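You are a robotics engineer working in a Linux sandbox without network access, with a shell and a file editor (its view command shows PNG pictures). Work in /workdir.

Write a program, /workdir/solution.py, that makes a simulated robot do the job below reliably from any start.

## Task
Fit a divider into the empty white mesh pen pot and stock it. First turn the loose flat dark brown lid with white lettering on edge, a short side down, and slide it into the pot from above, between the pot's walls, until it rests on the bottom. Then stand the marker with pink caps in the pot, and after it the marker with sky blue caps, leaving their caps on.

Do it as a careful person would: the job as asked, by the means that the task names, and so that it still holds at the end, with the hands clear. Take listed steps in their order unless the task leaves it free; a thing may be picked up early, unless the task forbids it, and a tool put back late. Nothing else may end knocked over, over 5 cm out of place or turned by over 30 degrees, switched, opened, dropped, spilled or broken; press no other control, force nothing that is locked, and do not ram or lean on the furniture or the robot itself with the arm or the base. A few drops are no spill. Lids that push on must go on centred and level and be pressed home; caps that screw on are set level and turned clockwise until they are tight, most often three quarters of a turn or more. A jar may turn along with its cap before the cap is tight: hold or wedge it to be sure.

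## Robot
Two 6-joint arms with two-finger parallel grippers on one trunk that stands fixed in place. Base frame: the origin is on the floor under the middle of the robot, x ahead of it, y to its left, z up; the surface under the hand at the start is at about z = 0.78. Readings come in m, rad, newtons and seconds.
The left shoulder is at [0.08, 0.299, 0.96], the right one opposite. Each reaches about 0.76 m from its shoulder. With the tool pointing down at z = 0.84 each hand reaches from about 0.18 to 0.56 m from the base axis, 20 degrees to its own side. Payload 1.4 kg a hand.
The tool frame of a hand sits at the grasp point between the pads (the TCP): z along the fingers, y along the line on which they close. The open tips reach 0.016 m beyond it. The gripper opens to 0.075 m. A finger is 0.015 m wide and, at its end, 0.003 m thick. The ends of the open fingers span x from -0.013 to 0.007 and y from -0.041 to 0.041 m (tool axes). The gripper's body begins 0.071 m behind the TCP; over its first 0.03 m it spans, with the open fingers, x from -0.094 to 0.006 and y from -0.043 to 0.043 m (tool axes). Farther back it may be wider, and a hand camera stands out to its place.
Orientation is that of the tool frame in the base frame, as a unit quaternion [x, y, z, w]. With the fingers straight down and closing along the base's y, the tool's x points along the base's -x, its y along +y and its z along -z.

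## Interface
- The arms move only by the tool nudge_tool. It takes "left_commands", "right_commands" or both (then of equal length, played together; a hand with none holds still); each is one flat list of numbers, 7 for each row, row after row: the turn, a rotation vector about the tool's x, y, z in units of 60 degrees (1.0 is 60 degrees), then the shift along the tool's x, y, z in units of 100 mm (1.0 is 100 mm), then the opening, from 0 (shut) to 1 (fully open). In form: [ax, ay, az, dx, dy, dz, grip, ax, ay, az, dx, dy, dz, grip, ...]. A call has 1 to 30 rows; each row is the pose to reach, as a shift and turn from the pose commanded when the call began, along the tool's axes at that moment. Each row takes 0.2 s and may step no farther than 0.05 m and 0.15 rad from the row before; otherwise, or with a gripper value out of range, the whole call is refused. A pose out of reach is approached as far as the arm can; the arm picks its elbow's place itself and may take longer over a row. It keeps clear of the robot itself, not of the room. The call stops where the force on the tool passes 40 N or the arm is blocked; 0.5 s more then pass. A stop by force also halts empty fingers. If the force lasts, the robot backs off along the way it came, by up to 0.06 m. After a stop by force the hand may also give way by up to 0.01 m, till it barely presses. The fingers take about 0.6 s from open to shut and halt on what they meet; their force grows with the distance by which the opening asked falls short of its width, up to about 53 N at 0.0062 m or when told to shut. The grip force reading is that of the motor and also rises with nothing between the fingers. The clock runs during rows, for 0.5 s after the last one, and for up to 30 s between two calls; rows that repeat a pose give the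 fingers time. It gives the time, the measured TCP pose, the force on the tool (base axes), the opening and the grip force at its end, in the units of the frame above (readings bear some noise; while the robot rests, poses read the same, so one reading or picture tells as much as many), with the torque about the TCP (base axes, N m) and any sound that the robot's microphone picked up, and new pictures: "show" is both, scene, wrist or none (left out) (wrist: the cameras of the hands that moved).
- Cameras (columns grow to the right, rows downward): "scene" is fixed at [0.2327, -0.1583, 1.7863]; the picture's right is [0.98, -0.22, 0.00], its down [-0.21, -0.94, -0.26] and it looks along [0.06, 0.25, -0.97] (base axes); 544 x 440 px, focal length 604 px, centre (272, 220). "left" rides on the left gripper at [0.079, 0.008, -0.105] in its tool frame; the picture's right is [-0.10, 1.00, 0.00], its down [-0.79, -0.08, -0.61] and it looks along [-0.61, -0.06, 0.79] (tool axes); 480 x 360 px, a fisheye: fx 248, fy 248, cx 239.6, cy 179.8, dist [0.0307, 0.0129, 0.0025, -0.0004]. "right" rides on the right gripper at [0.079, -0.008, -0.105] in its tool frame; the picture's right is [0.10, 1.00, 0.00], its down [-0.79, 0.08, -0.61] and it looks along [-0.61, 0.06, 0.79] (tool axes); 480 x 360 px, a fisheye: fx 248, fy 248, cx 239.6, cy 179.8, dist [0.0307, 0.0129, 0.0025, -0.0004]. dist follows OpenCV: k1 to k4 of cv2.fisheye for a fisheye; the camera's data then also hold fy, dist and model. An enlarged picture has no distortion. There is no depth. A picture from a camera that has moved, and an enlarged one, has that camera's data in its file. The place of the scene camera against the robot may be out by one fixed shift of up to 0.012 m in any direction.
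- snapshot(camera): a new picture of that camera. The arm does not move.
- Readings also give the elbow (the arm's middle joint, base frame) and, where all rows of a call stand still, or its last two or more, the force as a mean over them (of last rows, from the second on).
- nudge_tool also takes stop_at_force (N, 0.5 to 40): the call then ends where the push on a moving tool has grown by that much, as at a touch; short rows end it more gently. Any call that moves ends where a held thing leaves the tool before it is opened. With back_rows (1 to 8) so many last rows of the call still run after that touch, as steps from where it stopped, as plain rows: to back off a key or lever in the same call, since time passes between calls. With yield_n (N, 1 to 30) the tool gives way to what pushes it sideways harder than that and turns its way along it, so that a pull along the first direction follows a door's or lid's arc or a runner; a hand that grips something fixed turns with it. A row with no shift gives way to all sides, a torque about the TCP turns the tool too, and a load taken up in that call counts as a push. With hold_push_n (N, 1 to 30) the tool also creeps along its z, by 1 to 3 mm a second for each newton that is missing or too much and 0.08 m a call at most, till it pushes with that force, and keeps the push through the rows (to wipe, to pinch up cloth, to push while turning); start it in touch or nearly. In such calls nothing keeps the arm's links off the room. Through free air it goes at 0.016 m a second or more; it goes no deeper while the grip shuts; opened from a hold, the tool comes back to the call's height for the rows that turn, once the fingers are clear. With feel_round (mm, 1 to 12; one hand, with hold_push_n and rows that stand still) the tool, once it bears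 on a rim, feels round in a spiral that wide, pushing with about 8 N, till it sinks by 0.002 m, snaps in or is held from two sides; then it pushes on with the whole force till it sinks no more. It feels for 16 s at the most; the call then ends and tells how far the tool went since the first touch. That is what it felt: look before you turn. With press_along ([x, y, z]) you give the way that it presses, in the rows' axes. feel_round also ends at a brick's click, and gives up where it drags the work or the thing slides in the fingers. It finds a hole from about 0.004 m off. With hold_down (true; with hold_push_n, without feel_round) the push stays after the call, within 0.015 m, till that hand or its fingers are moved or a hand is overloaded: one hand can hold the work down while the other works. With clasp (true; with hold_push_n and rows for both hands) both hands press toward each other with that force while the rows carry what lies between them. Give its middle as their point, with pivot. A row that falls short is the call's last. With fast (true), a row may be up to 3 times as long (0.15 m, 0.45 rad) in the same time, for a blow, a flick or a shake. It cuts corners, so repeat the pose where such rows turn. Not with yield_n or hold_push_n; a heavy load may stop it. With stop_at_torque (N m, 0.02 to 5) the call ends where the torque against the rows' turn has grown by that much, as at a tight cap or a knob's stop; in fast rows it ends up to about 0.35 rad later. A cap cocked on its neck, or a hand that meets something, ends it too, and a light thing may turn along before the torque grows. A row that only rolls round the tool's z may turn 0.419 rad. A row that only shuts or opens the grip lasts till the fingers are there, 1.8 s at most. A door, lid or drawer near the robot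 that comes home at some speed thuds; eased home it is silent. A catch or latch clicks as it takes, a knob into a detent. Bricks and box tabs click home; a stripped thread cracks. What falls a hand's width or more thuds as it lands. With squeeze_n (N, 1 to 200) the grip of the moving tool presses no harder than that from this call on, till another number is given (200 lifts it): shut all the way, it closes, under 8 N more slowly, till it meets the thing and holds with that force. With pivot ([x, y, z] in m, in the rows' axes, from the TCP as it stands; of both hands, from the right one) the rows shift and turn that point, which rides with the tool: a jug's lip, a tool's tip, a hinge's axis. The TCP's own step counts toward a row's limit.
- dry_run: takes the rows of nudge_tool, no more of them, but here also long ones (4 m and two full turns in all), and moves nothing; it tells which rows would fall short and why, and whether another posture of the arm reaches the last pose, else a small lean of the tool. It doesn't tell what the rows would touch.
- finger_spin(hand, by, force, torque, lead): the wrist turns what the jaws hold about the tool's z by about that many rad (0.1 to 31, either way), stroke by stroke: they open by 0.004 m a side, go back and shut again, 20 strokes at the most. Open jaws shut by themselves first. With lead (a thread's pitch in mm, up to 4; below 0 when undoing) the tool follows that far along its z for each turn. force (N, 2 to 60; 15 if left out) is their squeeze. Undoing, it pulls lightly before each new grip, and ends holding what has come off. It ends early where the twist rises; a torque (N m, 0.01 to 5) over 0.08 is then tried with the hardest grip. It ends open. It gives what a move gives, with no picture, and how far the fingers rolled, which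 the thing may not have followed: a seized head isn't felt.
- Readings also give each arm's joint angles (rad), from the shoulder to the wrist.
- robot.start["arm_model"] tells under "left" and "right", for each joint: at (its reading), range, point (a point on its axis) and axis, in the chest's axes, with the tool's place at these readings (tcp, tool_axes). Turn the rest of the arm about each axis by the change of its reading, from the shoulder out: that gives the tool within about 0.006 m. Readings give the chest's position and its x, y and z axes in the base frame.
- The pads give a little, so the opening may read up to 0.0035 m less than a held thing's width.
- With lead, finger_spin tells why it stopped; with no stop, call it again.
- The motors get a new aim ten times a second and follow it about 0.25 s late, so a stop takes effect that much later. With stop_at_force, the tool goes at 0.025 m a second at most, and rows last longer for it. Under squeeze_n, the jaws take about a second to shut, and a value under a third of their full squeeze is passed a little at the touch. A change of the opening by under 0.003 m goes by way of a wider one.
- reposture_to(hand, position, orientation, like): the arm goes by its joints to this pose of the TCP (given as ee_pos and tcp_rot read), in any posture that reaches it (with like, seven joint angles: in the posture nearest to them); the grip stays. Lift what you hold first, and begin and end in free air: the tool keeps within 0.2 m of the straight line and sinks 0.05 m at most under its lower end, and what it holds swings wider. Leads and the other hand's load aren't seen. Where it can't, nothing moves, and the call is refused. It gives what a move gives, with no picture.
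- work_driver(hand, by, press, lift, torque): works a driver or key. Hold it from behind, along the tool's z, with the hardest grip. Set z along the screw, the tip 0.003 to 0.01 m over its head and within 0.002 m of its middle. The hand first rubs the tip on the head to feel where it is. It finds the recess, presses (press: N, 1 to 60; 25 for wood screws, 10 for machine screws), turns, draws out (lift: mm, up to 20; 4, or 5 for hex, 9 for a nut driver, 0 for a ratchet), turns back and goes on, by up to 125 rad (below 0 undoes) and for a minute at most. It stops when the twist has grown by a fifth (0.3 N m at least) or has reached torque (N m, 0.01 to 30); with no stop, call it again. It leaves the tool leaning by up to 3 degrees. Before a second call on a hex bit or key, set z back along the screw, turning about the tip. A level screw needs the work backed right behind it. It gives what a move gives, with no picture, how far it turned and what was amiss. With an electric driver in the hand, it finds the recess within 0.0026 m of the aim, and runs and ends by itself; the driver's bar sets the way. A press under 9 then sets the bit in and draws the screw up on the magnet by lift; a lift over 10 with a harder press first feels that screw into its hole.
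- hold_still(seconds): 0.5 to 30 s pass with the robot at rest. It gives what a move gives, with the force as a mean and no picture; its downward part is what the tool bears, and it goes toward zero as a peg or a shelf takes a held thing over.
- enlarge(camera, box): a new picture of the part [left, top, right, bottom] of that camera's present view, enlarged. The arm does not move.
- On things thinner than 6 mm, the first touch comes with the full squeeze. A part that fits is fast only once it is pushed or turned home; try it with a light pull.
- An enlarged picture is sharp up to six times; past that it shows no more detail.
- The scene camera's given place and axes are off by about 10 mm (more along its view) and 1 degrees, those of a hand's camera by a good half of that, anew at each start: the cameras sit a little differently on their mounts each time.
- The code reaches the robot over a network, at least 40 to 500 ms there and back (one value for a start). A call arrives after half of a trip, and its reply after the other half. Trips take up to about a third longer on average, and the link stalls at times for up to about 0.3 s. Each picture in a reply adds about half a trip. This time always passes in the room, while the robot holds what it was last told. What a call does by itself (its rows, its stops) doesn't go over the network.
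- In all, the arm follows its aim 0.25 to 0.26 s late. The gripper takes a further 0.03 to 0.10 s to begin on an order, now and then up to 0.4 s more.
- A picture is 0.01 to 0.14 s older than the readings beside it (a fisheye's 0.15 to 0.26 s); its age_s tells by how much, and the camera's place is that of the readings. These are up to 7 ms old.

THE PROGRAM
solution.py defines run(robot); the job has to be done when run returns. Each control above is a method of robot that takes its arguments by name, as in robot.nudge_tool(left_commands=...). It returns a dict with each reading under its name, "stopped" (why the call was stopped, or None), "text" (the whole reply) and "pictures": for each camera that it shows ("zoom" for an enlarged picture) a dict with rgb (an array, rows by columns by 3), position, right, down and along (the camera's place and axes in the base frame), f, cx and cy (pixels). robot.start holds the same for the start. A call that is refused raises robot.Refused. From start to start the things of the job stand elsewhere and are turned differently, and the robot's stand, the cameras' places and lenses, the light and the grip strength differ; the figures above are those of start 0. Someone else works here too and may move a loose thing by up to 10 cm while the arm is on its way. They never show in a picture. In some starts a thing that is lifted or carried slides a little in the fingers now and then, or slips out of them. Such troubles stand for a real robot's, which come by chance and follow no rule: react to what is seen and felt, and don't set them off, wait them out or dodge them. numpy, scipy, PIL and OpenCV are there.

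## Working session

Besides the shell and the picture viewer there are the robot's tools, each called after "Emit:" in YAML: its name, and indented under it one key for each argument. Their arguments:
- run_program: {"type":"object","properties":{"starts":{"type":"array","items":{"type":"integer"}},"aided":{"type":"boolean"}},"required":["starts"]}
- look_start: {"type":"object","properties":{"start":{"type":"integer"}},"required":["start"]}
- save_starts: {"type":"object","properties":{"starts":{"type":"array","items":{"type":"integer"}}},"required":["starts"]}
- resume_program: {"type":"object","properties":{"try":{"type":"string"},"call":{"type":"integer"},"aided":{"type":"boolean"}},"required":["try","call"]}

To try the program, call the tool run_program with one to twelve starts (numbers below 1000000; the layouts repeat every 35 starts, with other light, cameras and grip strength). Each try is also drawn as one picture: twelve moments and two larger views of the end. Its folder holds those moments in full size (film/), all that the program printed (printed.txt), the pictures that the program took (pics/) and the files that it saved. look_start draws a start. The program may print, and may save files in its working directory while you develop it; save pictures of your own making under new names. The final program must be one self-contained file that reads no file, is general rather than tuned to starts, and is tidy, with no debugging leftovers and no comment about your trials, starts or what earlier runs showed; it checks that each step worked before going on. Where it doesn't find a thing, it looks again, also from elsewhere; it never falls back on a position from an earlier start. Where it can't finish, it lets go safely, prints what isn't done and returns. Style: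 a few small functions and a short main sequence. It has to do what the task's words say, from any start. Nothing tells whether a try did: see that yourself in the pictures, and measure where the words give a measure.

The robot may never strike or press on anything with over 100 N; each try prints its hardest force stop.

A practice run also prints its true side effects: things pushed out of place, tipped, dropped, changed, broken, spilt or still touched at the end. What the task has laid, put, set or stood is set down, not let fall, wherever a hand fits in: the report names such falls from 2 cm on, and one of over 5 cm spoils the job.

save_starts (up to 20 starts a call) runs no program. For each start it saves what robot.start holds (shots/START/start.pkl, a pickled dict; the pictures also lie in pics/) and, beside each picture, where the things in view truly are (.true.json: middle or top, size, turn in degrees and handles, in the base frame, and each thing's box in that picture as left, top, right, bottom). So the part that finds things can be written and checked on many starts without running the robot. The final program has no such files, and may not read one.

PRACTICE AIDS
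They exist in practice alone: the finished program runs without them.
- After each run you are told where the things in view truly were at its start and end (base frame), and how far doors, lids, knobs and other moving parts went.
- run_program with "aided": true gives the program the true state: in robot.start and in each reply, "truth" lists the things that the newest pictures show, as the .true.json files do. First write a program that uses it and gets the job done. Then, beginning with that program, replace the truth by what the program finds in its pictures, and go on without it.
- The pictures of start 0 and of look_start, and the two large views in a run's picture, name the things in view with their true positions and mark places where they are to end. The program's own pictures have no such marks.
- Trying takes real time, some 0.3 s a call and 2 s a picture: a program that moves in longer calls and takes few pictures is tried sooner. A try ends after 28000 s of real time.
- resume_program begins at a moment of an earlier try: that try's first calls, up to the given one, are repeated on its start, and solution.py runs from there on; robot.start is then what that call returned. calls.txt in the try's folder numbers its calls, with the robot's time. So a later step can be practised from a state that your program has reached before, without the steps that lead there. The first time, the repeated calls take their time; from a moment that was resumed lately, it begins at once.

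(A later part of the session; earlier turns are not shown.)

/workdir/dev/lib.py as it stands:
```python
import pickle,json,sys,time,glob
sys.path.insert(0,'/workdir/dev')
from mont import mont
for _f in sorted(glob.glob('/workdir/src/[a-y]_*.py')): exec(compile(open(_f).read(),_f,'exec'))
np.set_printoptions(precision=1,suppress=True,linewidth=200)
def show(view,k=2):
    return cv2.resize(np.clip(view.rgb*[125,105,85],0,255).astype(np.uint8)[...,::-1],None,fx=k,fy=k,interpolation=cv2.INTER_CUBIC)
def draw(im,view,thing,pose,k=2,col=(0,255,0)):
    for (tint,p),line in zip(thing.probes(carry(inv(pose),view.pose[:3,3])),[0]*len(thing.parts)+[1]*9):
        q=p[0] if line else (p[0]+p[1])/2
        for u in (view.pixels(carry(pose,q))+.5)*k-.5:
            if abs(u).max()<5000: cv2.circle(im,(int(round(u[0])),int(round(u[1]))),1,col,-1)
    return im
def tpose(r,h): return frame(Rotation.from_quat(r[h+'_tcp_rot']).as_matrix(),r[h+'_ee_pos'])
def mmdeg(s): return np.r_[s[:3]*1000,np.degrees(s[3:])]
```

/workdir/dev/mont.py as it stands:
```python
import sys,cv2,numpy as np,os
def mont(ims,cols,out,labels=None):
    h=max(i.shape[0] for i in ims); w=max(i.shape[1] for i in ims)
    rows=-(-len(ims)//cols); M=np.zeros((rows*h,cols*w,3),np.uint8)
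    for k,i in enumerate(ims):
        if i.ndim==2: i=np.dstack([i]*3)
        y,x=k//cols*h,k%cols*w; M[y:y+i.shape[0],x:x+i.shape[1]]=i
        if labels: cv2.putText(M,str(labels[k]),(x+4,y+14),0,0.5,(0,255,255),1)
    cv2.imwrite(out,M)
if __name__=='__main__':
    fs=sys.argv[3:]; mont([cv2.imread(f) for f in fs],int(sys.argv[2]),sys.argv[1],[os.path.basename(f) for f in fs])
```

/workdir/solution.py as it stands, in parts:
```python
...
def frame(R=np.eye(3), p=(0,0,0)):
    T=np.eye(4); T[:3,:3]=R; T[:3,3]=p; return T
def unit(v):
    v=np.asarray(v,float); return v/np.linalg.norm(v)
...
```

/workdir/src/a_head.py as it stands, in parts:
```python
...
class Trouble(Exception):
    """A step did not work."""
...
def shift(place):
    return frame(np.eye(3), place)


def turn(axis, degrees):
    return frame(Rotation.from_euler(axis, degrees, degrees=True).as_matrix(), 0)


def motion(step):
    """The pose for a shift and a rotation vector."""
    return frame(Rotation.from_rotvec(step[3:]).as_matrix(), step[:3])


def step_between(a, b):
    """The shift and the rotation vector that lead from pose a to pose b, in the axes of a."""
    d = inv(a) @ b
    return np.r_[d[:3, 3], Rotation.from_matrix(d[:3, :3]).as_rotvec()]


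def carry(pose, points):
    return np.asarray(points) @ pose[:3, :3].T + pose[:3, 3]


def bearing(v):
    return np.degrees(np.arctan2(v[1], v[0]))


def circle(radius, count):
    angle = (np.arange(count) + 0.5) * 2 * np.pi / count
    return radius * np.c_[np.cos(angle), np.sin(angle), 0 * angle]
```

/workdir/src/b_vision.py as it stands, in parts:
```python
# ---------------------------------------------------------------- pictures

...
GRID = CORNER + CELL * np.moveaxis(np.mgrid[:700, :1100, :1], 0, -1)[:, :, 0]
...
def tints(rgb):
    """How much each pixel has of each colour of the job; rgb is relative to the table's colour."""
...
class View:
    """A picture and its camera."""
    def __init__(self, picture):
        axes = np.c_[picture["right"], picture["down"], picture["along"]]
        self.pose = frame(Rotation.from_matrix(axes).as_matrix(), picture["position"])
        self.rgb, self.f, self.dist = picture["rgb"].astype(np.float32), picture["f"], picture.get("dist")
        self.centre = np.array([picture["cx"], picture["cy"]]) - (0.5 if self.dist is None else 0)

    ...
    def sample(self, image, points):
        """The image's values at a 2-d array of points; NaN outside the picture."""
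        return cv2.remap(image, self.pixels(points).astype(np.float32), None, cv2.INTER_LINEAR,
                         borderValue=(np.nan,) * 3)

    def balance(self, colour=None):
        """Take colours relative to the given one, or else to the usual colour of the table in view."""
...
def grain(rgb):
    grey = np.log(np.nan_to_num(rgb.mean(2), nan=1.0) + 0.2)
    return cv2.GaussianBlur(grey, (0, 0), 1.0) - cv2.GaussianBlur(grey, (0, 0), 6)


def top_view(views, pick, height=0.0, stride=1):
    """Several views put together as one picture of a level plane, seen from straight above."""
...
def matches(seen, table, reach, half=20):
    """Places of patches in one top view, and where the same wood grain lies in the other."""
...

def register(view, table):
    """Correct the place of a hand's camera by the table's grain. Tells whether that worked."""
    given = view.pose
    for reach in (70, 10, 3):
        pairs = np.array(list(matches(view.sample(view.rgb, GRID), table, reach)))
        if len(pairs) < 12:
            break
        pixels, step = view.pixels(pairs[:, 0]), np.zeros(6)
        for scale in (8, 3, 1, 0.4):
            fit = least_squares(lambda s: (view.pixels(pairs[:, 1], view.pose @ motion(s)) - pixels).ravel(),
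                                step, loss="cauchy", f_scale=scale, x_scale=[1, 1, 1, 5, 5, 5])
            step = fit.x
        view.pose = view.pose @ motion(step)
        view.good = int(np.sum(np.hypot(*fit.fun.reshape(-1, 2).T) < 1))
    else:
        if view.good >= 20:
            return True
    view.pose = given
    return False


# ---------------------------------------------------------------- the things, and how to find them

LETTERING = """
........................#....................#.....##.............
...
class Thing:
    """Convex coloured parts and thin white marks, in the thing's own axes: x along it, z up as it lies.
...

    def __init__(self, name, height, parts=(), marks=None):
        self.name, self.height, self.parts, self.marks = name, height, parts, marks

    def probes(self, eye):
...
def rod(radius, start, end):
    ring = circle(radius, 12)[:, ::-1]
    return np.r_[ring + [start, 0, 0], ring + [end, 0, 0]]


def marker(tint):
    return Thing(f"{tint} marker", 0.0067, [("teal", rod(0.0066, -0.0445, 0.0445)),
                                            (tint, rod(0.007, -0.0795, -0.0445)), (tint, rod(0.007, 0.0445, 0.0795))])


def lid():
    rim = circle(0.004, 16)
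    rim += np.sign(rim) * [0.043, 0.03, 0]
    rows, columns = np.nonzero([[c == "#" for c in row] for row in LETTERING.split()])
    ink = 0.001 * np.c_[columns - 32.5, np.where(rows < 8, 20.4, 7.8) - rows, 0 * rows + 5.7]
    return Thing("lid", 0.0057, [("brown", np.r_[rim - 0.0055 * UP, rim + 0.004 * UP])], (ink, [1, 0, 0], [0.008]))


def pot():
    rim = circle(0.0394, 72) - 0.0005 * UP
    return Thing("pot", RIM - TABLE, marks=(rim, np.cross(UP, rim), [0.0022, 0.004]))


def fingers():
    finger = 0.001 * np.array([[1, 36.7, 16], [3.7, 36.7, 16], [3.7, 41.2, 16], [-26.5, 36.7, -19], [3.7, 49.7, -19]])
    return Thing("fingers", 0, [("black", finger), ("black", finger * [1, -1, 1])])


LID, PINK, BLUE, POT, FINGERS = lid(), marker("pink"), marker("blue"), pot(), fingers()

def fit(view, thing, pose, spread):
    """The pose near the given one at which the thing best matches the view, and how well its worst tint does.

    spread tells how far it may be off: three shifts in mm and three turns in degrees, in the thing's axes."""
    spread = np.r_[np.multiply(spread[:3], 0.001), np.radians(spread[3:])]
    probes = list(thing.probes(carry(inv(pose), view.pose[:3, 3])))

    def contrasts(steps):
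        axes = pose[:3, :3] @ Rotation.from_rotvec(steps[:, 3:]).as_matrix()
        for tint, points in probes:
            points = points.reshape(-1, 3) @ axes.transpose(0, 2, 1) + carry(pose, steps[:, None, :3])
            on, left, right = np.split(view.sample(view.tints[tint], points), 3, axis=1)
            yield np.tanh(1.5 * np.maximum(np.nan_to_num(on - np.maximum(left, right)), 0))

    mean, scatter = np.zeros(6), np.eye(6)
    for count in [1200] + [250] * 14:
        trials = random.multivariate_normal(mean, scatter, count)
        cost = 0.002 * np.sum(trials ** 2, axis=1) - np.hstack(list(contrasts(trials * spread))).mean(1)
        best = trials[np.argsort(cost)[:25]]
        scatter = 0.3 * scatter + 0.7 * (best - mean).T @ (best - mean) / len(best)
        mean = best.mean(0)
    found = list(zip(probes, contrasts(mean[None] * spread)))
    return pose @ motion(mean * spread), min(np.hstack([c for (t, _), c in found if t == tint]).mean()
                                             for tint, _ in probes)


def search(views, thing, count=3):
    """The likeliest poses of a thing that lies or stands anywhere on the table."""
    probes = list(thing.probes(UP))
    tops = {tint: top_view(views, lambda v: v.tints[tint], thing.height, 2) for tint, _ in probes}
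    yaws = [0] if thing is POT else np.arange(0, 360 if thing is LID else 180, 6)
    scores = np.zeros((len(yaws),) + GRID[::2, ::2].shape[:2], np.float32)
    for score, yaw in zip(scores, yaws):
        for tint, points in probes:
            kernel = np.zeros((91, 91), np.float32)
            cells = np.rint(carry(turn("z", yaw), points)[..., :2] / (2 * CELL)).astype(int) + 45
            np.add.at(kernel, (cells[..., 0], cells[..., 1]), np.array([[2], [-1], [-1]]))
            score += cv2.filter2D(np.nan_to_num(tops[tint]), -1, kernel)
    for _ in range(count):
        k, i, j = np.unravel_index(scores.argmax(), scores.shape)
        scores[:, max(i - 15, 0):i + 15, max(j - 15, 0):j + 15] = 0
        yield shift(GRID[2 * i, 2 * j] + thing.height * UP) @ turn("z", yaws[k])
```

```bash
cd /workdir && python - <<'E'
s=open('src/b_vision.py').read()
i=s.index('def register('); j=s.index('# ---------------------------------------------------------------- the things')
s=s[:i]+'''def register(view, table):
    """Correct the place of a hand's camera by the table's grain. Tells whether that worked."""
    given = view.pose
    for nod in (0, 3, -3, 6, -6):
        view.pose = given @ turn("x", nod)
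        for reach in (60, 10, 3):
            pairs = np.array(list(matches(view.sample(view.rgb, GRID), table, reach)))
            if len(pairs) < 15:
                break
            pixels, step = view.pixels(pairs[:, 0]), np.zeros(6)
            for scale in (8, 3, 1, 0.4):
                found = least_squares(lambda s: (view.pixels(pairs[:, 1], view.pose @ motion(s)) - pixels).ravel(),
                                      step, loss="cauchy", f_scale=scale, x_scale=[1, 1, 1, 5, 5, 5], max_nfev=30)
                step = found.x
            view.pose = view.pose @ motion(step)
        else:
            view.good = int(np.sum(np.hypot(*found.fun.reshape(-1, 2).T) < 1))
            if view.good >= 25:
                return True
    view.pose = given
    return False


'''+s[j:]
i=s.index('def fit(view'); j=s.index('def search(')
s=s[:i]+'''def fit(view, thing, pose, spread):
    """The pose near the given one at which the thing best matches the view, and how well its worst tint does.

    spread tells how far it may be off, in the thing's axes: three shifts in mm, three turns in degrees and,
    if given, its size in per cent. A thing with marks is fitted by these alone, as they are the sharper."""
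    spread = np.r_[spread, 0][:7] * np.r_[[0.001] * 3, [np.pi / 180] * 3, 0.01]
    probes = list(thing.probes(carry(inv(pose), view.pose[:3, 3])))[-1 if thing.marks else 0:]

    def contrasts(steps):
        axes = pose[:3, :3] @ Rotation.from_rotvec(steps[:, 3:6]).as_matrix() * (1 + steps[:, 6:, None])
        for tint, points in probes:
            points = points.reshape(-1, 3) @ axes.transpose(0, 2, 1) + carry(pose, steps[:, None, :3])
            on, left, right = np.split(view.sample(view.tints[tint], points), 3, axis=1)
            yield np.tanh(1.5 * np.maximum(np.nan_to_num(on - np.maximum(left, right)), 0))

    mean, scatter = np.zeros(7), np.eye(7)
    for count in [1200] + [250] * 14:
        trials = random.multivariate_normal(mean, scatter, count)
        cost = 0.002 * np.sum(trials ** 2, axis=1) - np.hstack(list(contrasts(trials * spread))).mean(1)
        best = trials[np.argsort(cost)[:25]]
        scatter = 0.3 * scatter + 0.7 * (best - mean).T @ (best - mean) / len(best)
        mean = best.mean(0)
    step = mean * spread
    found = list(zip(probes, contrasts(step[None])))
    score = min(np.hstack([c for (t, _), c in found if t == tint]).mean() for tint, _ in probes)
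    return pose @ motion(step[:6]) @ np.diag([1 + step[6]] * 3 + [1]), score


'''+s[j:]
s=s.replace('''    def __init__(self, name, height, parts=(), marks=None):
        self.name, self.height, self.parts, self.marks = name, height, parts, marks
''','''    def __init__(self, name, parts=(), marks=None, height=0.0, length=0.0, width=0.0, hold=0.0, sure=0.2):
        self.name, self.parts, self.marks, self.sure = name, parts, marks, sure
        self.height, self.length, self.width, self.hold = height, length, width, hold
''')
s=s.replace('''    return Thing(f"{tint} marker", 0.0067, [("teal", rod(0.0066, -0.0445, 0.0445)),
                                            (tint, rod(0.007, -0.0795, -0.0445)), (tint, rod(0.007, 0.0445, 0.0795))])''','''    parts = [("teal", rod(0.0066, -0.0445, 0.0445)), (tint, rod(0.007, -0.0795, -0.0445)),
             (tint, rod(0.007, 0.0445, 0.0795))]
    return Thing(f"{tint} marker", parts, height=0.0067, length=0.159, width=0.0135, hold=0.032, sure=0.2)''')
s=s.replace('''    return Thing("lid", 0.0057, [("brown", np.r_[rim - 0.0055 * UP, rim + 0.004 * UP])], (ink, [1, 0, 0], [0.008]))''','''    return Thing("lid", [("brown", np.r_[rim - 0.0055 * UP, rim + 0.004 * UP])], (ink, [1, 0, 0], [0.008]),
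                 height=0.0057, length=0.094, width=0.068, hold=0.038, sure=0.55)''')
s=s.replace('''Thing("pot", RIM - TABLE, marks=(rim, np.cross(UP, rim), [0.0022, 0.004]))''','''Thing("pot", marks=(rim, np.cross(UP, rim), [0.0022, 0.004]), height=RIM - TABLE, sure=0.14)''')
s=s.replace('Thing("fingers", 0, [','Thing("fingers", [')
open('src/b_vision.py','w').write(s)
E
cat > src/c_arm.py <<'E'
# ---------------------------------------------------------------- the arms

JOINTS = [0, 1, 3, 4, 5, 6]
TIP = 0.016


def leaning(place, side, tilt):
    """A tool pose whose wrist and camera lie towards the bearing side, tilted by so many degrees from upright."""
    return shift(place) @ turn("z", side + 180) @ turn("y", 180 - tilt)


class Arm:
    """One arm. Its poses are true ones: the readings, corrected by what its camera last saw of the table."""

    def __init__(self, robot, hand):
        self.robot, self.hand, self.reply, self.grip = robot, hand, robot.start, 1.0
        model, chest = robot.start["arm_model"][hand], np.array(robot.start["chest position"])
        self.rest, self.range = np.array(model["at"])[JOINTS], np.array(model["range"])[JOINTS]
        self.points, self.axes = np.array(model["point"])[JOINTS] + chest, unit(np.array(model["axis"])[JOINTS])
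        self.tool = frame(Rotation.from_matrix(np.transpose(model["tool_axes"])).as_matrix(), model["tcp"] + chest)
        self.offset, self.twist = np.zeros(3), np.eye(4)
        view = View(robot.start["pictures"][hand]).balance()
        self.camera = inv(fit(view, FINGERS, self.pose, (6, 4, 7, 0.5, 0.5, 0.5))[0]) @ view.pose

    @property
    def reading(self):
        return frame(Rotation.from_quat(self.reply[f"{self.hand}_tcp_rot"]).as_matrix(),
                     self.reply[f"{self.hand}_ee_pos"])

    @property
    def pose(self):
        return shift(self.offset) @ self.reading @ self.twist

    @property
    def gap(self):
        return self.reply[f"{self.hand}_finger_gap"]

    def forward(self, angles):
        """The tool's pose at these joint angles, and how the joints move it."""
        pose, points, axes = np.eye(4), [], []
        for rotation, point, axis in zip(Rotation.from_rotvec(self.axes * (angles - self.rest)[:, None]).as_matrix(),
                                         self.points, self.axes):
            points.append(carry(pose, point))
            axes.append(pose[:3, :3] @ axis)
            pose = pose @ frame(rotation, point - rotation @ point)
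        pose = pose @ self.tool
        return pose, np.c_[np.cross(axes, pose[:3, 3] - points) @ pose[:3, :3], 0.2 * (axes @ pose[:3, :3])].T

    def solve(self, target, angles=None):
        """Joint angles for a true pose, and how far they keep from the joints' stops (below 0: out of reach)."""
        target = shift(-self.offset) @ target @ inv(self.twist)
        angles = self.rest if angles is None else angles
        for _ in range(50):
            pose, effect = self.forward(angles)
            miss = step_between(pose, target) * [1, 1, 1, 0.2, 0.2, 0.2]
            if np.linalg.norm(miss) < 1e-4:
                return angles, np.min(np.abs(angles[:, None] - self.range))
            change = effect.T @ np.linalg.solve(effect @ effect.T + 1e-4 * np.eye(6), miss)
            angles = np.clip(angles + change * min(1, 0.5 / np.abs(change).max()), *self.range.T)
        return angles, -10 * np.linalg.norm(miss)

    def path(self, target):
        """Poses on the way to the target: a straight line if it hardly turns, else by the joints."""
        step = step_between(self.pose, target)
        if np.linalg.norm(step[3:]) < 0.2:
            count = int(max(np.linalg.norm(step[:3]) / 0.015, np.linalg.norm(step[3:]) / 0.05)) + 1
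            return [self.pose @ motion(step * k / count) @ inv(self.twist) for k in range(count + 1)]
        first = self.solve(self.pose, np.array(self.reply[f"{self.hand}_joint angles"])[JOINTS])[0]
        last = self.solve(target, first)[0]
        count = int(np.abs(last - first).sum() / 0.12) + 1
        while True:
            poses = [self.forward(angles)[0] for angles in np.linspace(first, last, count + 1)]
            if max(np.linalg.norm(step_between(a, b)[:3]) for a, b in zip(poses, poses[1:])) < 0.04:
                return poses
            count += 2

    def play(self, steps, **options):
        rows = [[*step[3:] / np.radians(60), *step[:3] * 10, self.grip] for step in steps]
        self.reply = self.robot.nudge_tool(**{f"{self.hand}_commands": np.ravel(rows).tolist()}, **options)
        if self.reply["stopped"]:
            raise Trouble(f"the {self.hand} arm was stopped: {self.reply['stopped']}")

    def move(self, target, within=1.0, **options):
        """Go to the target; the joints stick, so go again while the readings are more than `within` off."""
        for _ in range(4):
            poses = self.path(target)
            for k in range(0, len(poses) - 1, 29):
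                self.play([step_between(poses[k], pose) for pose in poses[k + 1:k + 30] + poses[k:k + 30][-1:]],
                          **options)
            if np.linalg.norm(step_between(self.pose, target) * [1, 1, 1, 0.07, 0.07, 0.07]) < within:
                break

    def set_grip(self, opening, **options):
        self.grip = opening
        self.play(np.zeros((3, 6)), **options)

    def look(self, table):
        """A picture from the hand's camera, by which the arm also learns where it truly is."""
        view = View(self.robot.snapshot(camera=self.hand)["pictures"][self.hand])
        view.pose = self.pose @ self.camera
        view.placed = register(view.balance(), table)
        true = view.pose @ inv(self.camera)
        self.offset, self.twist = true[:3, 3] - self.reading[:3, 3], frame(self.reading[:3, :3].T @ true[:3, :3], 0)
        return view

    def park(self):
        sign = 1 if self.hand == "left" else -1
        self.move(shift(max(1.02 - self.pose[2, 3], 0) * UP) @ self.pose)
        self.move(leaning([0.25, 0.45 * sign, 1.02], 180 + 20 * sign, 10))


E
cat > src/d_job.py <<'E'
# ---------------------------------------------------------------- the workplace

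class Bench:
    """The arms, the scene camera and a map of the table in whose frame everything is measured."""

    def __init__(self, robot):
        self.robot, self.arms = robot, [Arm(robot, "right"), Arm(robot, "left")]
        self.scene_place = np.array(robot.start["pictures"]["scene"]["position"], float)
        for arm in self.arms:
            arm.park()
        scene = self.scene()
        tiles = [self.zoom(scene, [x, y, TABLE], 0.17) for x in (0.66, 0.38) for y in (-0.3, 0.3, 0)]
        views = [scene] + [tile for tile in tiles if tile]
        self.table = top_view(views, lambda view: view.rgb)
        pose, view = self.find(LID)
        size = np.linalg.norm(fit(view, LID, pose, (1, 1, 0, 0, 0, 0.5, 2.5))[0][:3, 0])
        foot = pose[:3, 3] - LID.height * UP
        self.scene_place = foot + (self.scene_place - foot) / size
        for view in views:
            view.pose[:3, 3] = self.scene_place
        self.table = top_view(views, lambda view: view.rgb)

    def scene(self):
        view = View(self.robot.snapshot(camera="scene")["pictures"]["scene"])
        view.pose[:3, 3] = self.scene_place
        return view.balance()

    def zoom(self, scene, place, reach):
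        """An enlarged view of a place in the scene camera's view; None if it lies outside."""
        pixels = scene.pixels(place + circle(reach, 16))
        box = np.clip([pixels.min(0), pixels.max(0)], 0, scene.rgb.shape[1::-1]).astype(int)
        if np.min(box[1] - box[0]) < 30:
            return None
        view = View(self.robot.enlarge(camera="scene", box=box.ravel().tolist())["pictures"]["zoom"])
        view.pose[:3, 3] = self.scene_place
        points = (place + reach * random.uniform(-0.7, 0.7, (2000, 3)) * [1, 1, 0])[None]
        return view.balance(np.nanmedian(view.sample(view.rgb, points) / scene.sample(scene.rgb, points), axis=(0, 1)))

    def find(self, thing):
        """Where a thing is on the table, and the view that shows it."""
        scene = self.scene()
        for pose in search([scene], thing):
            view = self.zoom(scene, pose[:3, 3], 0.02 + max(thing.length, 0.1) / 2)
            if view:
                pose, score = fit(view, thing, pose, (3, 3, 0, 0, 0, 3))
                if score > thing.sure:
                    return pose, view
        raise Trouble(f"the {thing.name} was not found")


# ---------------------------------------------------------------- picking up

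def grasp_on(thing, end, tilt):
    """The tool in the thing's axes: the tips on the table near one end, the wrist leaning out over that end."""
    tips = [thing.hold, 0, 0.0025 - thing.height]
    return turn("z", end) @ shift(tips) @ turn("y", 180 + tilt) @ shift(-TIP * UP)


def choose_grasp(bench, thing, pose):
    def merit(option):
        arm, grasp = option
        return min(arm.solve(shift(height * UP) @ pose @ grasp)[1] for height in (0, 0.12))

    return max(((arm, grasp_on(thing, end, 30)) for arm in bench.arms for end in (0, 180)), key=merit)


def pick_up(bench, thing):
    pose, _ = bench.find(thing)
    arm, grasp = choose_grasp(bench, thing, pose)
    for height, within in ((0.1, 0.02), (0.04, 0.004), (0.017, 0.0012)):
        for _ in range(4):
            arm.move(shift(height * UP) @ pose @ grasp, within * 0.6)
            view = arm.look(bench.table)
            pose, score = fit(view, thing, pose, (3, 3, 0.5, 0, 0, 2))
            if score < thing.sure:
                raise Trouble(f"the {thing.name} is no longer where it was")
            if np.linalg.norm(step_between(pose @ grasp, shift(-height * UP) @ arm.pose)[1]) < within:
                break
    arm.move(pose @ grasp, 0.001)
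    arm.look(bench.table)
    arm.set_grip(0, squeeze_n=30)
    held = inv(arm.pose) @ pose
    arm.move(shift(0.03 * UP) @ arm.pose)
    return arm, in_hand(arm, arm.look(bench.table), thing, held)


def in_hand(arm, view, thing, held):
    """How the thing now sits in the fingers."""
    pose, score = fit(view, thing, arm.pose @ held, (4, 1.5, 3, 1.5 * (thing is LID), 3, 1.5))
    if abs(arm.gap - thing.width) > 0.005 or score < 0.6 * thing.sure:
        raise Trouble(f"the {thing.name} is not in the fingers")
    return inv(arm.pose) @ pose


# ---------------------------------------------------------------- putting in

def upright(thing, held, foot, side, lean):
    """The tool pose that holds the thing on end with its lower end at foot, the wrist towards the bearing side."""
    flip = turn("z", 0 if inv(held)[0, 3] > 0 else 180)
    return (shift(foot) @ turn("z", side + 180) @ turn("y", lean - 90) @ shift([thing.length / 2, 0, 0])
            @ flip @ inv(held))


def put_in(bench, arm, thing, held, pot, aside):
    side = bearing(arm.points[0] - pot[:3, 3])
    lean = 0 if thing is LID else 6
    across = turn("z", side)[:3, 1]
    arm.move(shift((1.0 - arm.pose[2, 3]) * UP) @ arm.pose)
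    arm.move(leaning(pot[:3, 3] + 0.15 * UP + 0.09 * across * (1 if arm.hand == "right" else -1), side, 28))
    view = arm.look(bench.table)
    pot, score = fit(view, POT, pot, (3, 3, 0, 0, 0, 0))
    if score < POT.sure:
        raise Trouble("the pot is no longer where it was")
    for depth, within in ((-0.035, 0.02), (-0.012, 0.0012), (0.015, 0.002), (0.065, 0.002), (0.094, 0.002)):
        for _ in range(3):
            target = upright(thing, held, pot[:3, 3] + aside * across - depth * UP, side, lean)
            target[2, 3] += max(RIM + 0.003 - carry(target, [0.005, 0, TIP])[2], 0)
            arm.move(target, within * 0.6)
            view = arm.look(bench.table)
            held = in_hand(arm, view, thing, held)
            fit(view, POT, pot, (2, 2, 1, 0, 0, 0))
            if abs((upright(thing, held, pot[:3, 3] + aside * across - depth * UP, side, lean) - arm.pose)[:3, 3] @ across) < within:
                break
    arm.set_grip(1 if thing is LID else 0.4)
    arm.look(bench.table)
    arm.move(arm.pose @ shift(-0.07 * UP))
    arm.move(leaning(pot[:3, 3] + 0.15 * UP + 0.05 * turn("z", side)[:3, 0], side, 15))
    arm.look(bench.table)
    arm.set_grip(1)
    arm.park()


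def run(robot):
    bench = Bench(robot)
    for thing, aside in ((LID, 0), (PINK, 0.021), (BLUE, -0.021)):
        pot, _ = bench.find(POT)
        arm, held = pick_up(bench, thing)
        put_in(bench, arm, thing, held, pot, aside)
E
cat > dev/shim.py <<'E'


# ---- practice logging (not part of the final program)
import pickle, traceback
np.set_printoptions(precision=1, suppress=True, linewidth=200)
_LOG, _T = [], {'t': 0, 'truth': []}
_out = open('dbg.txt', 'w')
def _p(*a): print(*a, file=_out, flush=True)
def _md(s): return np.r_[s[:3] * 1000, np.degrees(s[3:])]
class _Robot:
    def __init__(s, r): s._r = r; s.start = r.start; s.Refused = r.Refused; s.n = 0; _LOG.append(('start', r.start))
    def __getattr__(s, name):
        def call(**k):
            r = getattr(s._r, name)(**k); s.n += 1; _T['n'] = s.n
            _T['t'] = r.get('time', _T['t'])
            if r.get('pictures'):
                _T['truth'] = r.get('truth', [])
                for c, p in r['pictures'].items(): _T['pic'] = len(_LOG)
            _LOG.append((name, {**r, 'args': k}))
            if r.get('stopped') or 'sound' in r.get('text', '').lower(): _p('   !!', s.n, r.get('stopped'), [l for l in r['text'].splitlines() if 'sound' in l.lower()])
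            return r
        return call
_vi = View.__init__
def _vinit(s, picture): _vi(s, picture); s.index = _T.get('pic', 0)
View.__init__ = _vinit
_fit = fit
def fit(view, thing, pose, spread):
    q, sc = _fit(view, thing, pose, spread)
    _LOG.append(('fit', dict(index=view.index, cam=view.pose.copy(), thing=thing.name, prior=pose, pose=q, score=sc)))
    _p(f'    fit {thing.name} {sc:.2f} moved', _md(step_between(pose, q)), 'at', q[:3, 3] * 1000, *(['size', round(np.linalg.norm(q[:3, 0]), 4)] if len(spread) > 6 else []))
    return q, sc
_look = Arm.look
def _alook(s, *a, **k):
    before = s.pose; v = _look(s, *a, **k)
    _LOG.append(('look', dict(index=v.index, cam=v.pose.copy(), hand=s.hand, read=s.reading, true=s.pose, placed=v.placed)))
    _p(f'  look #{v.index} call {_T["n"]} {s.hand} {v.placed} {getattr(v, "good", 0)} corr', (s.pose - before)[:3, 3] * 1000, _md(step_between(before, s.pose))[3:], 'tcp', s.pose[:3, 3] * 1000, 'gap', s.gap)
    for t in _T['truth']:
        if t['name'] in ('brown ink pad lid', 'pink marker', 'sky blue marker', 'pen pot') and 'centre' in t and _T.get(t['name']) != (t['centre'], t['tilt']):
            _T[t['name']] = (t['centre'], t['tilt']); _p('      TRUE', t['name'], t['centre'], 'yaw', t['yaw'], 'tilt', t['tilt'], t['foot_top_z'])
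    return v
Arm.look = _alook
_move = Arm.move
def _amove(s, target, *a, **k):
    n = _T.get('n', 0)
    try: return _move(s, target, *a, **k)
    finally: _p(f'  move {s.hand} t={_T["t"]} calls {_T.get("n", 0) - n} left', (s.pose - target)[:3, 3] * 1000, _md(step_between(target, s.pose))[3:], 'F', s.reply[s.hand + '_ft_force'])
Arm.move = _amove
def _tag(name):
    f = globals()[name]
    def g(*a, **k):
        _p('==', name, *[x.name for x in a if isinstance(x, Thing)])
        try: return f(*a, **k)
        except Trouble as e: _p('== TROUBLE in', name, e); raise
    globals()[name] = g
for _n in ('pick_up', 'put_in', 'lower', 'stow', 'set_down', 'turn_round', 'inspect', 'let_go'):
    if _n in globals(): _tag(_n)
_run = run
def run(robot):
    try: _run(_Robot(robot))
    except Exception: print(traceback.format_exc()[-600:]); _p(traceback.format_exc())
    finally:
        for t, r in _LOG:
            for p in r.get('pictures', {}).values():
                if isinstance(p['rgb'], np.ndarray): p['rgb'] = cv2.imencode('.jpg', p['rgb'][..., ::-1], [cv2.IMWRITE_JPEG_QUALITY, 97, cv2.IMWRITE_JPEG_SAMPLING_FACTOR, cv2.IMWRITE_JPEG_SAMPLING_FACTOR_444])[1].tobytes()
        pickle.dump(_LOG, open('log.pkl', 'wb'))
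E
cat > build.sh <<'E'
#!/bin/sh
cd /workdir; cat src/[a-y]_*.py > solution.py; [ "$1" = final ] || cat dev/shim.py >> solution.py; python -c "import ast;ast.parse(open('solution.py').read())"; wc -l solution.py
E
cat >> dev/lib.py <<'E'
def loadlog(run):
    L=pickle.load(open(glob.glob(f'/workdir/runs/{run}*/log.pkl')[0],'rb'))
    for t,r in L:
        for p in r.get('pictures',{}).values():
            if isinstance(p['rgb'],bytes): p['rgb']=cv2.imdecode(np.frombuffer(p['rgb'],np.uint8),1)[...,::-1].copy()
    return L
def viewof(L,i,cam=None):
    v=View(list(L[i][1]['pictures'].values())[0])
    for t,r in L:
        if t in('look','fit') and r['index']==i: v.pose=r['cam']
    return v
E
cat > dev/sheet.py <<'E'
# sheet.py RUN [cols] [scale] [from] [to]: pictures of a try with the fits drawn
exec(open('/workdir/dev/lib.py').read())
a=sys.argv[1:]+[None]*5; L=loadlog(a[0]); cols=int(a[1] or 5); k=float(a[2] or .8); lo=int(a[3] or 1); hi=int(a[4] or 1e9)
TH={t.name:t for t in globals().values() if isinstance(t,Thing)}
ims=[];lab=[]
for i,(t,r) in enumerate(L):
    if lo<=i<=hi and r.get('pictures'):
        v=viewof(L,i); kk=k*360/v.rgb.shape[0]; im=cv2.resize(v.rgb.astype(np.uint8)[...,::-1],None,fx=kk,fy=kk,interpolation=cv2.INTER_AREA); txt=str(i)
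        for t2,f in L:
            if t2=='fit' and f['index']==i and f['thing'] in TH:
                v.pose=f['cam']; th=TH[f['thing']]; txt+=f" {f['thing'][:4]} {f['score']:.2f}"
                for tint,p in th.probes(carry(inv(f['pose']),v.pose[:3,3])):
                    if tint=='white' and th is LID: continue
                    for u in (v.pixels(carry(f['pose'],p[0] if tint=='white' else (p[0]+p[1])/2))+.5)*kk:
                        if 0<=u[0]<im.shape[1] and 0<=u[1]<im.shape[0]: im[int(u[1]),int(u[0])]=(0,255,0)
        ims.append(im); lab.append(txt)
mont(ims,cols,'/tmp/m.png',lab); print(len(ims))
E
chmod +x build.sh; ./build.sh
```

```text
614 solution.py
```

Emit:
run_program:
  starts: [0]
  aided: true

```text
start 0: the program ran to its end; ended at 93 s after 55 calls; force stops 0; side effects: ink brown/cap is still touched; picture: runs/008_start0/film.png
truly, at the start (base frame, m): brown ink pad lid middle [0.4, -0.1, 0.786], turned -90.0 degrees; pen pot top [0.421, 0.044, 0.784], turned 61.0 degrees; pink marker middle [0.37, 0.215, 0.787], turned 0.0 degrees; sky blue marker middle [0.46, 0.235, 0.787], turned 0.0 degrees; pink brush tip cap middle [0.37, 0.262, 0.787], turned 0.0 degrees; sky blue brush tip cap middle [0.46, 0.282, 0.787], turned 0.0 degrees; pink fine tip cap middle [0.37, 0.138, 0.787], turned 180.0 degrees; sky blue fine tip cap middle [0.46, 0.158, 0.787], turned 180.0 degrees; pen pot middle [0.421, 0.044, 0.829], turned 61.0 degrees; dotted embossing plate middle [0.575, -0.475, 0.783], turned -88.0 degrees; dark green fine tip cap middle [0.609, 0.322, 0.787], turned 54.0 degrees; green card strip middle [0.59, -0.31, 0.78]; dark green marker middle [0.672, 0.278, 0.787], turned -126.0 degrees; turtle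 card strip middle [0.642, 0.125, 0.784]; stamp scrubber middle [0.575, 0.54, 0.786], turned -88.0 degrees; white card panel middle [0.598, -0.195, 0.78]
truly, at the end (base frame, m): brown ink pad lid middle [0.42, 0.043, 0.857], turned 57.0 degrees; pen pot top [0.421, 0.044, 0.784], turned 61.0 degrees; pink marker middle [0.37, 0.215, 0.787], turned 0.0 degrees; sky blue marker middle [0.46, 0.235, 0.787], turned 0.0 degrees; pen pot middle [0.421, 0.044, 0.829], turned 61.0 degrees; pink fine tip cap middle [0.37, 0.138, 0.787], turned 180.0 degrees; sky blue fine tip cap middle [0.46, 0.158, 0.787], turned 180.0 degrees; light green marker middle [0.626, 0.004, 0.79], turned 157.0 degrees; pink brush tip cap middle [0.37, 0.262, 0.787], turned 0.0 degrees; grid paper pad middle [0.646, 0.092, 0.782], turned -92.0 degrees; turtle card strip middle [0.642, 0.125, 0.784]; sky blue brush tip cap middle [0.46, 0.282, 0.787], turned 0.0 degrees; white card panel middle [0.598, -0.195, 0.78]; pencil middle [0.35, 0.7, 0.784], turned -90.0 degrees; dark green fine tip cap middle [0.609, 0.322, 0.787], turned 54.0 degrees; dark green marker middle [0.672, 0.278, 0.787], turned -126.0 degrees
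truly, parts that move: spray button slides from 0 (shut) to 6 (open) mm: -0 at the start, -0 to -0 on the way, -0 at the end; square punch lever turns from 0 (shut) to 20 (open) degrees: -0 at the start, -0 to -0 on the way, -0 at the end
Traceback (most recent call last):
  File "solution.py", line 608, in run
    try: _run(_Robot(robot))
         ~~~~^^^^^^^^^^^^^^^
  File "solution.py", line 549, in run
    put_in(bench, arm, thing, held, pot, aside)
    ~~~~~~^^^^^^^^^^^^^^^^^^^^^^^^^^^^^^^^^^^^^
  File "solution.py", line 601, in g
    try: return f(*a, **k)
                ~^^^^^^^^^
  File "solution.py", line 531, in put_in
    held = in_hand(arm, view, thing, held)
  File "solution.py", line 502, in in_hand
    raise Trouble(f"the {thing.name} is not in the fingers")
<run_path>.Trouble: the lid is not in the fingers
```

```bash
cd /workdir && cat runs/008_start0/dbg.txt | cut -c1-170 | head -90; python dev/sheet.py 008 5 0.8 18
```

```text
    fit fingers 0.60 moved [ 0.9  2.2 -6.3  0.3  0.2 -0.5] at [ 292.4 -413.   979.7]
    fit fingers 0.59 moved [-7.6 -0.   6.3  0.  -0.  -0. ] at [ 332.   282.3 1008.3]
  move right t=2.2 calls 1 left [-1.5  0.5 -0.1] [ 0.1 -0.2  0.1] F [-4.1, 2.3, -3.0]
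  move right t=4.5 calls 1 left [ 1.7 -1.3  1.1] [ 0.1  0.7 -0.4] F [2.1, -1.3, 1.6]
  move left t=5.5 calls 1 left [-0.9  0.3 -0.7] [-0.  0.  0.] F [-3.2, 0.1, -3.2]
  move left t=9.3 calls 1 left [1.3 0.2 0.1] [-0.3  0.6  0.2] F [2.3, 1.0, 2.4]
    fit lid 0.89 moved [ 1.2 -0.4  0.   0.   0.   0.3] at [415.6 -97.2 785.7]
    fit lid 0.93 moved [-0.  -0.1  0.   0.   0.  -0. ] at [415.4 -97.2 785.7] size 1.0216
    fit pot 0.46 moved [0.7 0.1 0.  0.  0.  1.5] at [434.7  46.1 878. ]
== pick_up lid
    fit lid 0.93 moved [ 1.2 -0.6  0.   0.   0.   0.2] at [415.4 -97.2 785.7]
  move right t=32.6 calls 2 left [ 2.7 -2.7  3.3] [-0.7 -0.4 -0.4] F [-0.2, -1.5, 0.4]
  look #26 call 20 right True 160 corr [12.7 -0.1  7.6] [-3.8  0.7 -1. ] tcp [ 430.9 -146.   907.3] gap 0.0751
      TRUE brown ink pad lid [0.4, -0.1, 0.786] yaw -90.0 tilt 0 [0.78, 0.791]
      TRUE pink marker [0.37, 0.215, 0.787] yaw 0.0 tilt 90 [0.78, 0.793]
      TRUE sky blue marker [0.46, 0.235, 0.787] yaw 0.0 tilt 90 [0.78, 0.793]
      TRUE pen pot [0.421, 0.044, 0.829] yaw 61.0 tilt 0 [0.78, 0.878]
    fit lid 0.82 moved [-0.2  0.1  0.   0.   0.  -0.2] at [415.5 -97.  785.7]
  move right t=37.3 calls 2 left [ 0.1  0.4 -0.6] [-0.1 -0.   0.2] F [-3.5, -0.4, 1.9]
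  look #31 call 23 right True 87 corr [ 0.4  0.6 -1.2] [-0.1  0.3 -0.2] tcp [ 416.  -142.   834.5] gap 0.0751
    fit lid 0.88 moved [0.2 0.1 0.  0.  0.  0.1] at [415.6 -97.2 785.8]
  move right t=42.9 calls 4 left [-0.1  0.3 -1.2] [-0.1  0.   0.1] F [1.4, -0.3, 1.1]
  look #38 call 28 right True 80 corr [-0.5  0.7  0.1] [0.3 0.  0.1] tcp [ 415.1 -142.2  812.3] gap 0.0751
    fit lid 0.90 moved [-0.   0.   0.1  0.   0.  -0. ] at [415.6 -97.2 785.9]
  move right t=48.4 calls 4 left [-0.4  0.8  2.3] [-0.   0.8  0.1] F [0.3, -0.3, 5.8]
  look #45 call 33 right True 77 corr [ 0.2 -0.7  0. ] [-0.1 -0.1 -0.1] tcp [ 415.5 -143.1  798.8] gap 0.0751
  move right t=52.2 calls 1 left [ -4.1  -3.8 -17.2] [ 1.  -1.4  0.5] F [-2.6, -0.4, 0.1]
  look #49 call 36 right True 79 corr [-0.1 -0.2 -0.8] [ 0.1 -0.   0.3] tcp [ 410.6 -146.9  810.7] gap 0.0676
      TRUE brown ink pad lid [0.396, -0.104, 0.797] yaw -90.0 tilt 2 [0.789, 0.805]
    fit lid 0.91 moved [-0.7 -0.4  0.6 -0.1 -0.4 -0.2] at [ 410.8 -100.8  797.3]
== put_in lid
  move right t=56.9 calls 1 left [-1.   3.1 -0.4] [-0.3 -0.1 -0.3] F [0.6, -1.1, -1.9]
  move right t=65.4 calls 2 left [-1.7 -1.4  8.8] [ 0.2 -0.5 -0.1] F [-0.3, -0.3, -0.3]
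  look #55 call 40 right True 203 corr [-7.2 10.6  2.8] [ 4.3 -5.6  2. ] tcp [ 486.9  -10.8 1039.6] gap 0.0676
      TRUE brown ink pad lid [0.468, -0.02, 0.992] yaw 45.0 tilt 65 [0.945, 1.038]
    fit pot 0.18 moved [0.7 0.8 0.  0.  0.  0. ] at [435.4  46.9 878. ]
  move right t=73.8 calls 1 left [ 3.5 -0.2 -9.1] [ 0.3  1.4 -0.9] F [3.8, 3.7, 0.9]
  look #59 call 42 right True 139 corr [-3.9 -2.4  4.4] [-0.6  0.2 -0.1] tcp [ 426.6   36.  1001.8] gap 0.0676
      TRUE brown ink pad lid [0.42, 0.04, 0.956] yaw 68.0 tilt 88 [0.908, 1.004]
    fit lid 0.92 moved [ 0.1 -0.   0.2 -0.1 -0.3 -0. ] at [434.2  42.9 955. ]
    fit pot 0.07 moved [-0.6 -0.7 -0.1  0.   0.   0. ] at [434.9  46.2 877.9]
  move right t=81.1 calls 4 left [-1.  -0.1 -3. ] [-0.   0.3 -0. ] F [-0.1, -1.7, -1.2]
  look #67 call 47 right True 133 corr [ 0.2 -0.4  0.5] [-0.   0.1  0. ] tcp [426.5  38.4 981. ] gap 0.0676
      TRUE brown ink pad lid [0.42, 0.043, 0.936] yaw 62.0 tilt 89 [0.888, 0.983]
    fit lid 0.92 moved [ 0.  -0.   0.1 -0.1 -0.2 -0. ] at [434.3  46.1 934.5]
    fit pot 0.05 moved [ 0.  -0.3  0.1  0.   0.   0. ] at [435.5  46.6 878.1]
  move right t=86.0 calls 2 left [-0.2  0.1  0.3] [ 0.1 -0.1  0. ] F [0.2, -1.2, 2.0]
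  look #73 call 50 right True 127 corr [-0.8  0.5  1.5] [-0.  -0.1 -0.2] tcp [426.5  39.7 958.3] gap 0.0676
      TRUE brown ink pad lid [0.421, 0.044, 0.912] yaw 70.0 tilt 89 [0.864, 0.959]
    fit lid 0.92 moved [ 0.  -0.   0.  -0.1 -0.1 -0. ] at [434.6  47.5 911.9]
    fit pot 0.18 moved [-1.1 -1.2  1.6  0.   0.   0. ] at [434.3  45.7 879.6]
  move right t=93.3 calls 4 left [-0.5 -0.9 -3. ] [0.1 0.3 0. ] F [-0.8, -0.5, 0.7]
  look #81 call 55 right True 130 corr [-0.5  0.3  0.3] [-0.1  0.1 -0.1] tcp [426.5  38.5 903.9] gap 0.0676
      TRUE brown ink pad lid [0.42, 0.043, 0.857] yaw 57.0 tilt 88 [0.809, 0.904]
    fit lid 0.25 moved [-0.1  0.2 -0.7 -0.1  0.7 -0.4] at [434.5  46.6 857.1]
== TROUBLE in put_in the lid is not in the fingers
Traceback (most recent call last):
  File "solution.py", line 608, in run
    try: _run(_Robot(robot))
         ~~~~^^^^^^^^^^^^^^^
  File "solution.py", line 549, in run
    put_in(bench, arm, thing, held, pot, aside)
    ~~~~~~^^^^^^^^^^^^^^^^^^^^^^^^^^^^^^^^^^^^^
  File "solution.py", line 601, in g
    try: return f(*a, **k)
                ~^^^^^^^^^
  File "solution.py", line 531, in put_in
    held = in_hand(arm, view, thing, held)
  File "solution.py", line 502, in in_hand
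    raise Trouble(f"the {thing.name} is not in the fingers")
<run_path>.Trouble: the lid is not in the fingers

14
```

View /tmp/m.png

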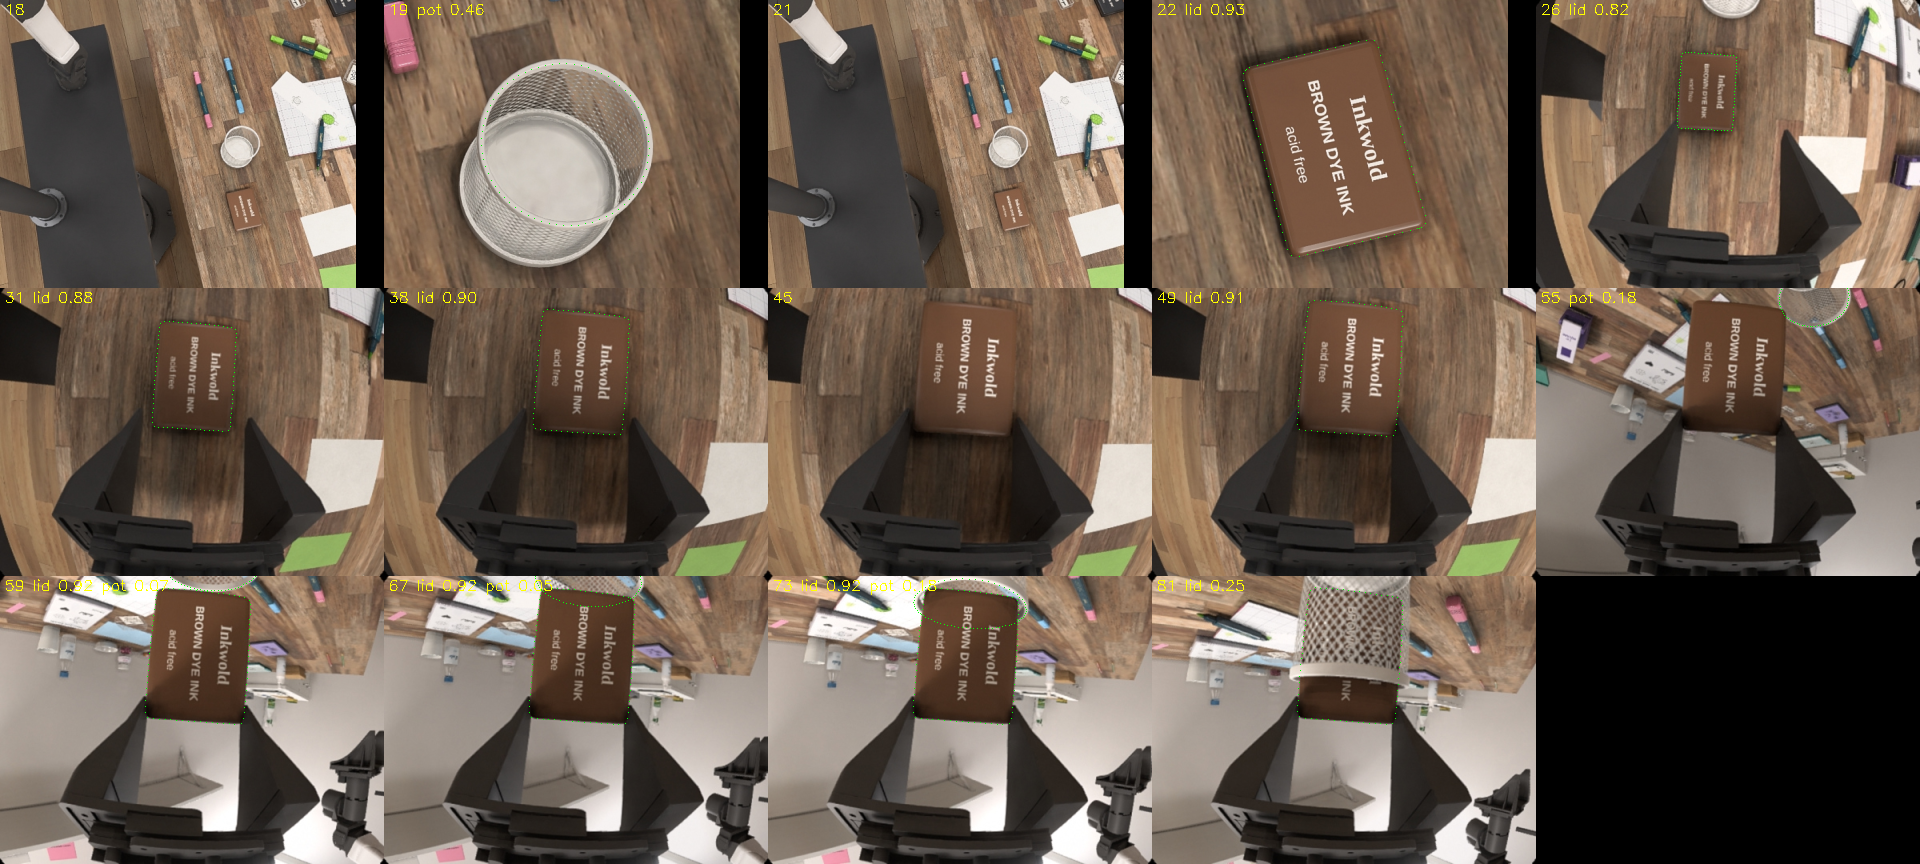

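```bash
cd /workdir && python - <<'E'
s=open('src/d_job.py').read()
s=s.replace("tips = [thing.hold, 0, 0.0025 - thing.height]","tips = [thing.hold, 0, 0.009 * np.sin(np.radians(tilt)) - thing.height]")
s=s.replace('''0.15 * UP + 0.09 * across * (1 if arm.hand == "right" else -1), side, 28))''','''0.13 * UP + 0.04 * turn("z", side)[:3, 0] + 0.09 * across * (1 if aside >= 0 else -1), side, 26))''')
s=s.replace('''            held = in_hand(arm, view, thing, held)
            fit(view, POT''','''            if depth < 0.03:
                held = in_hand(arm, view, thing, held)
            fit(view, POT''')
s=s.replace("    for depth, within in ((-0.035, 0.02),","    for depth, within in ((-0.07 if thing is BLUE else -0.035, 0.02),")
s=s.replace("(0.015, 0.002), (0.065, 0.002), (0.094, 0.002)","(0.015, 0.002), (0.06, 0.002), (0.094, 0.002)")
open('src/d_job.py','w').write(s)
E
./build.sh
```

```text
615 solution.py
```

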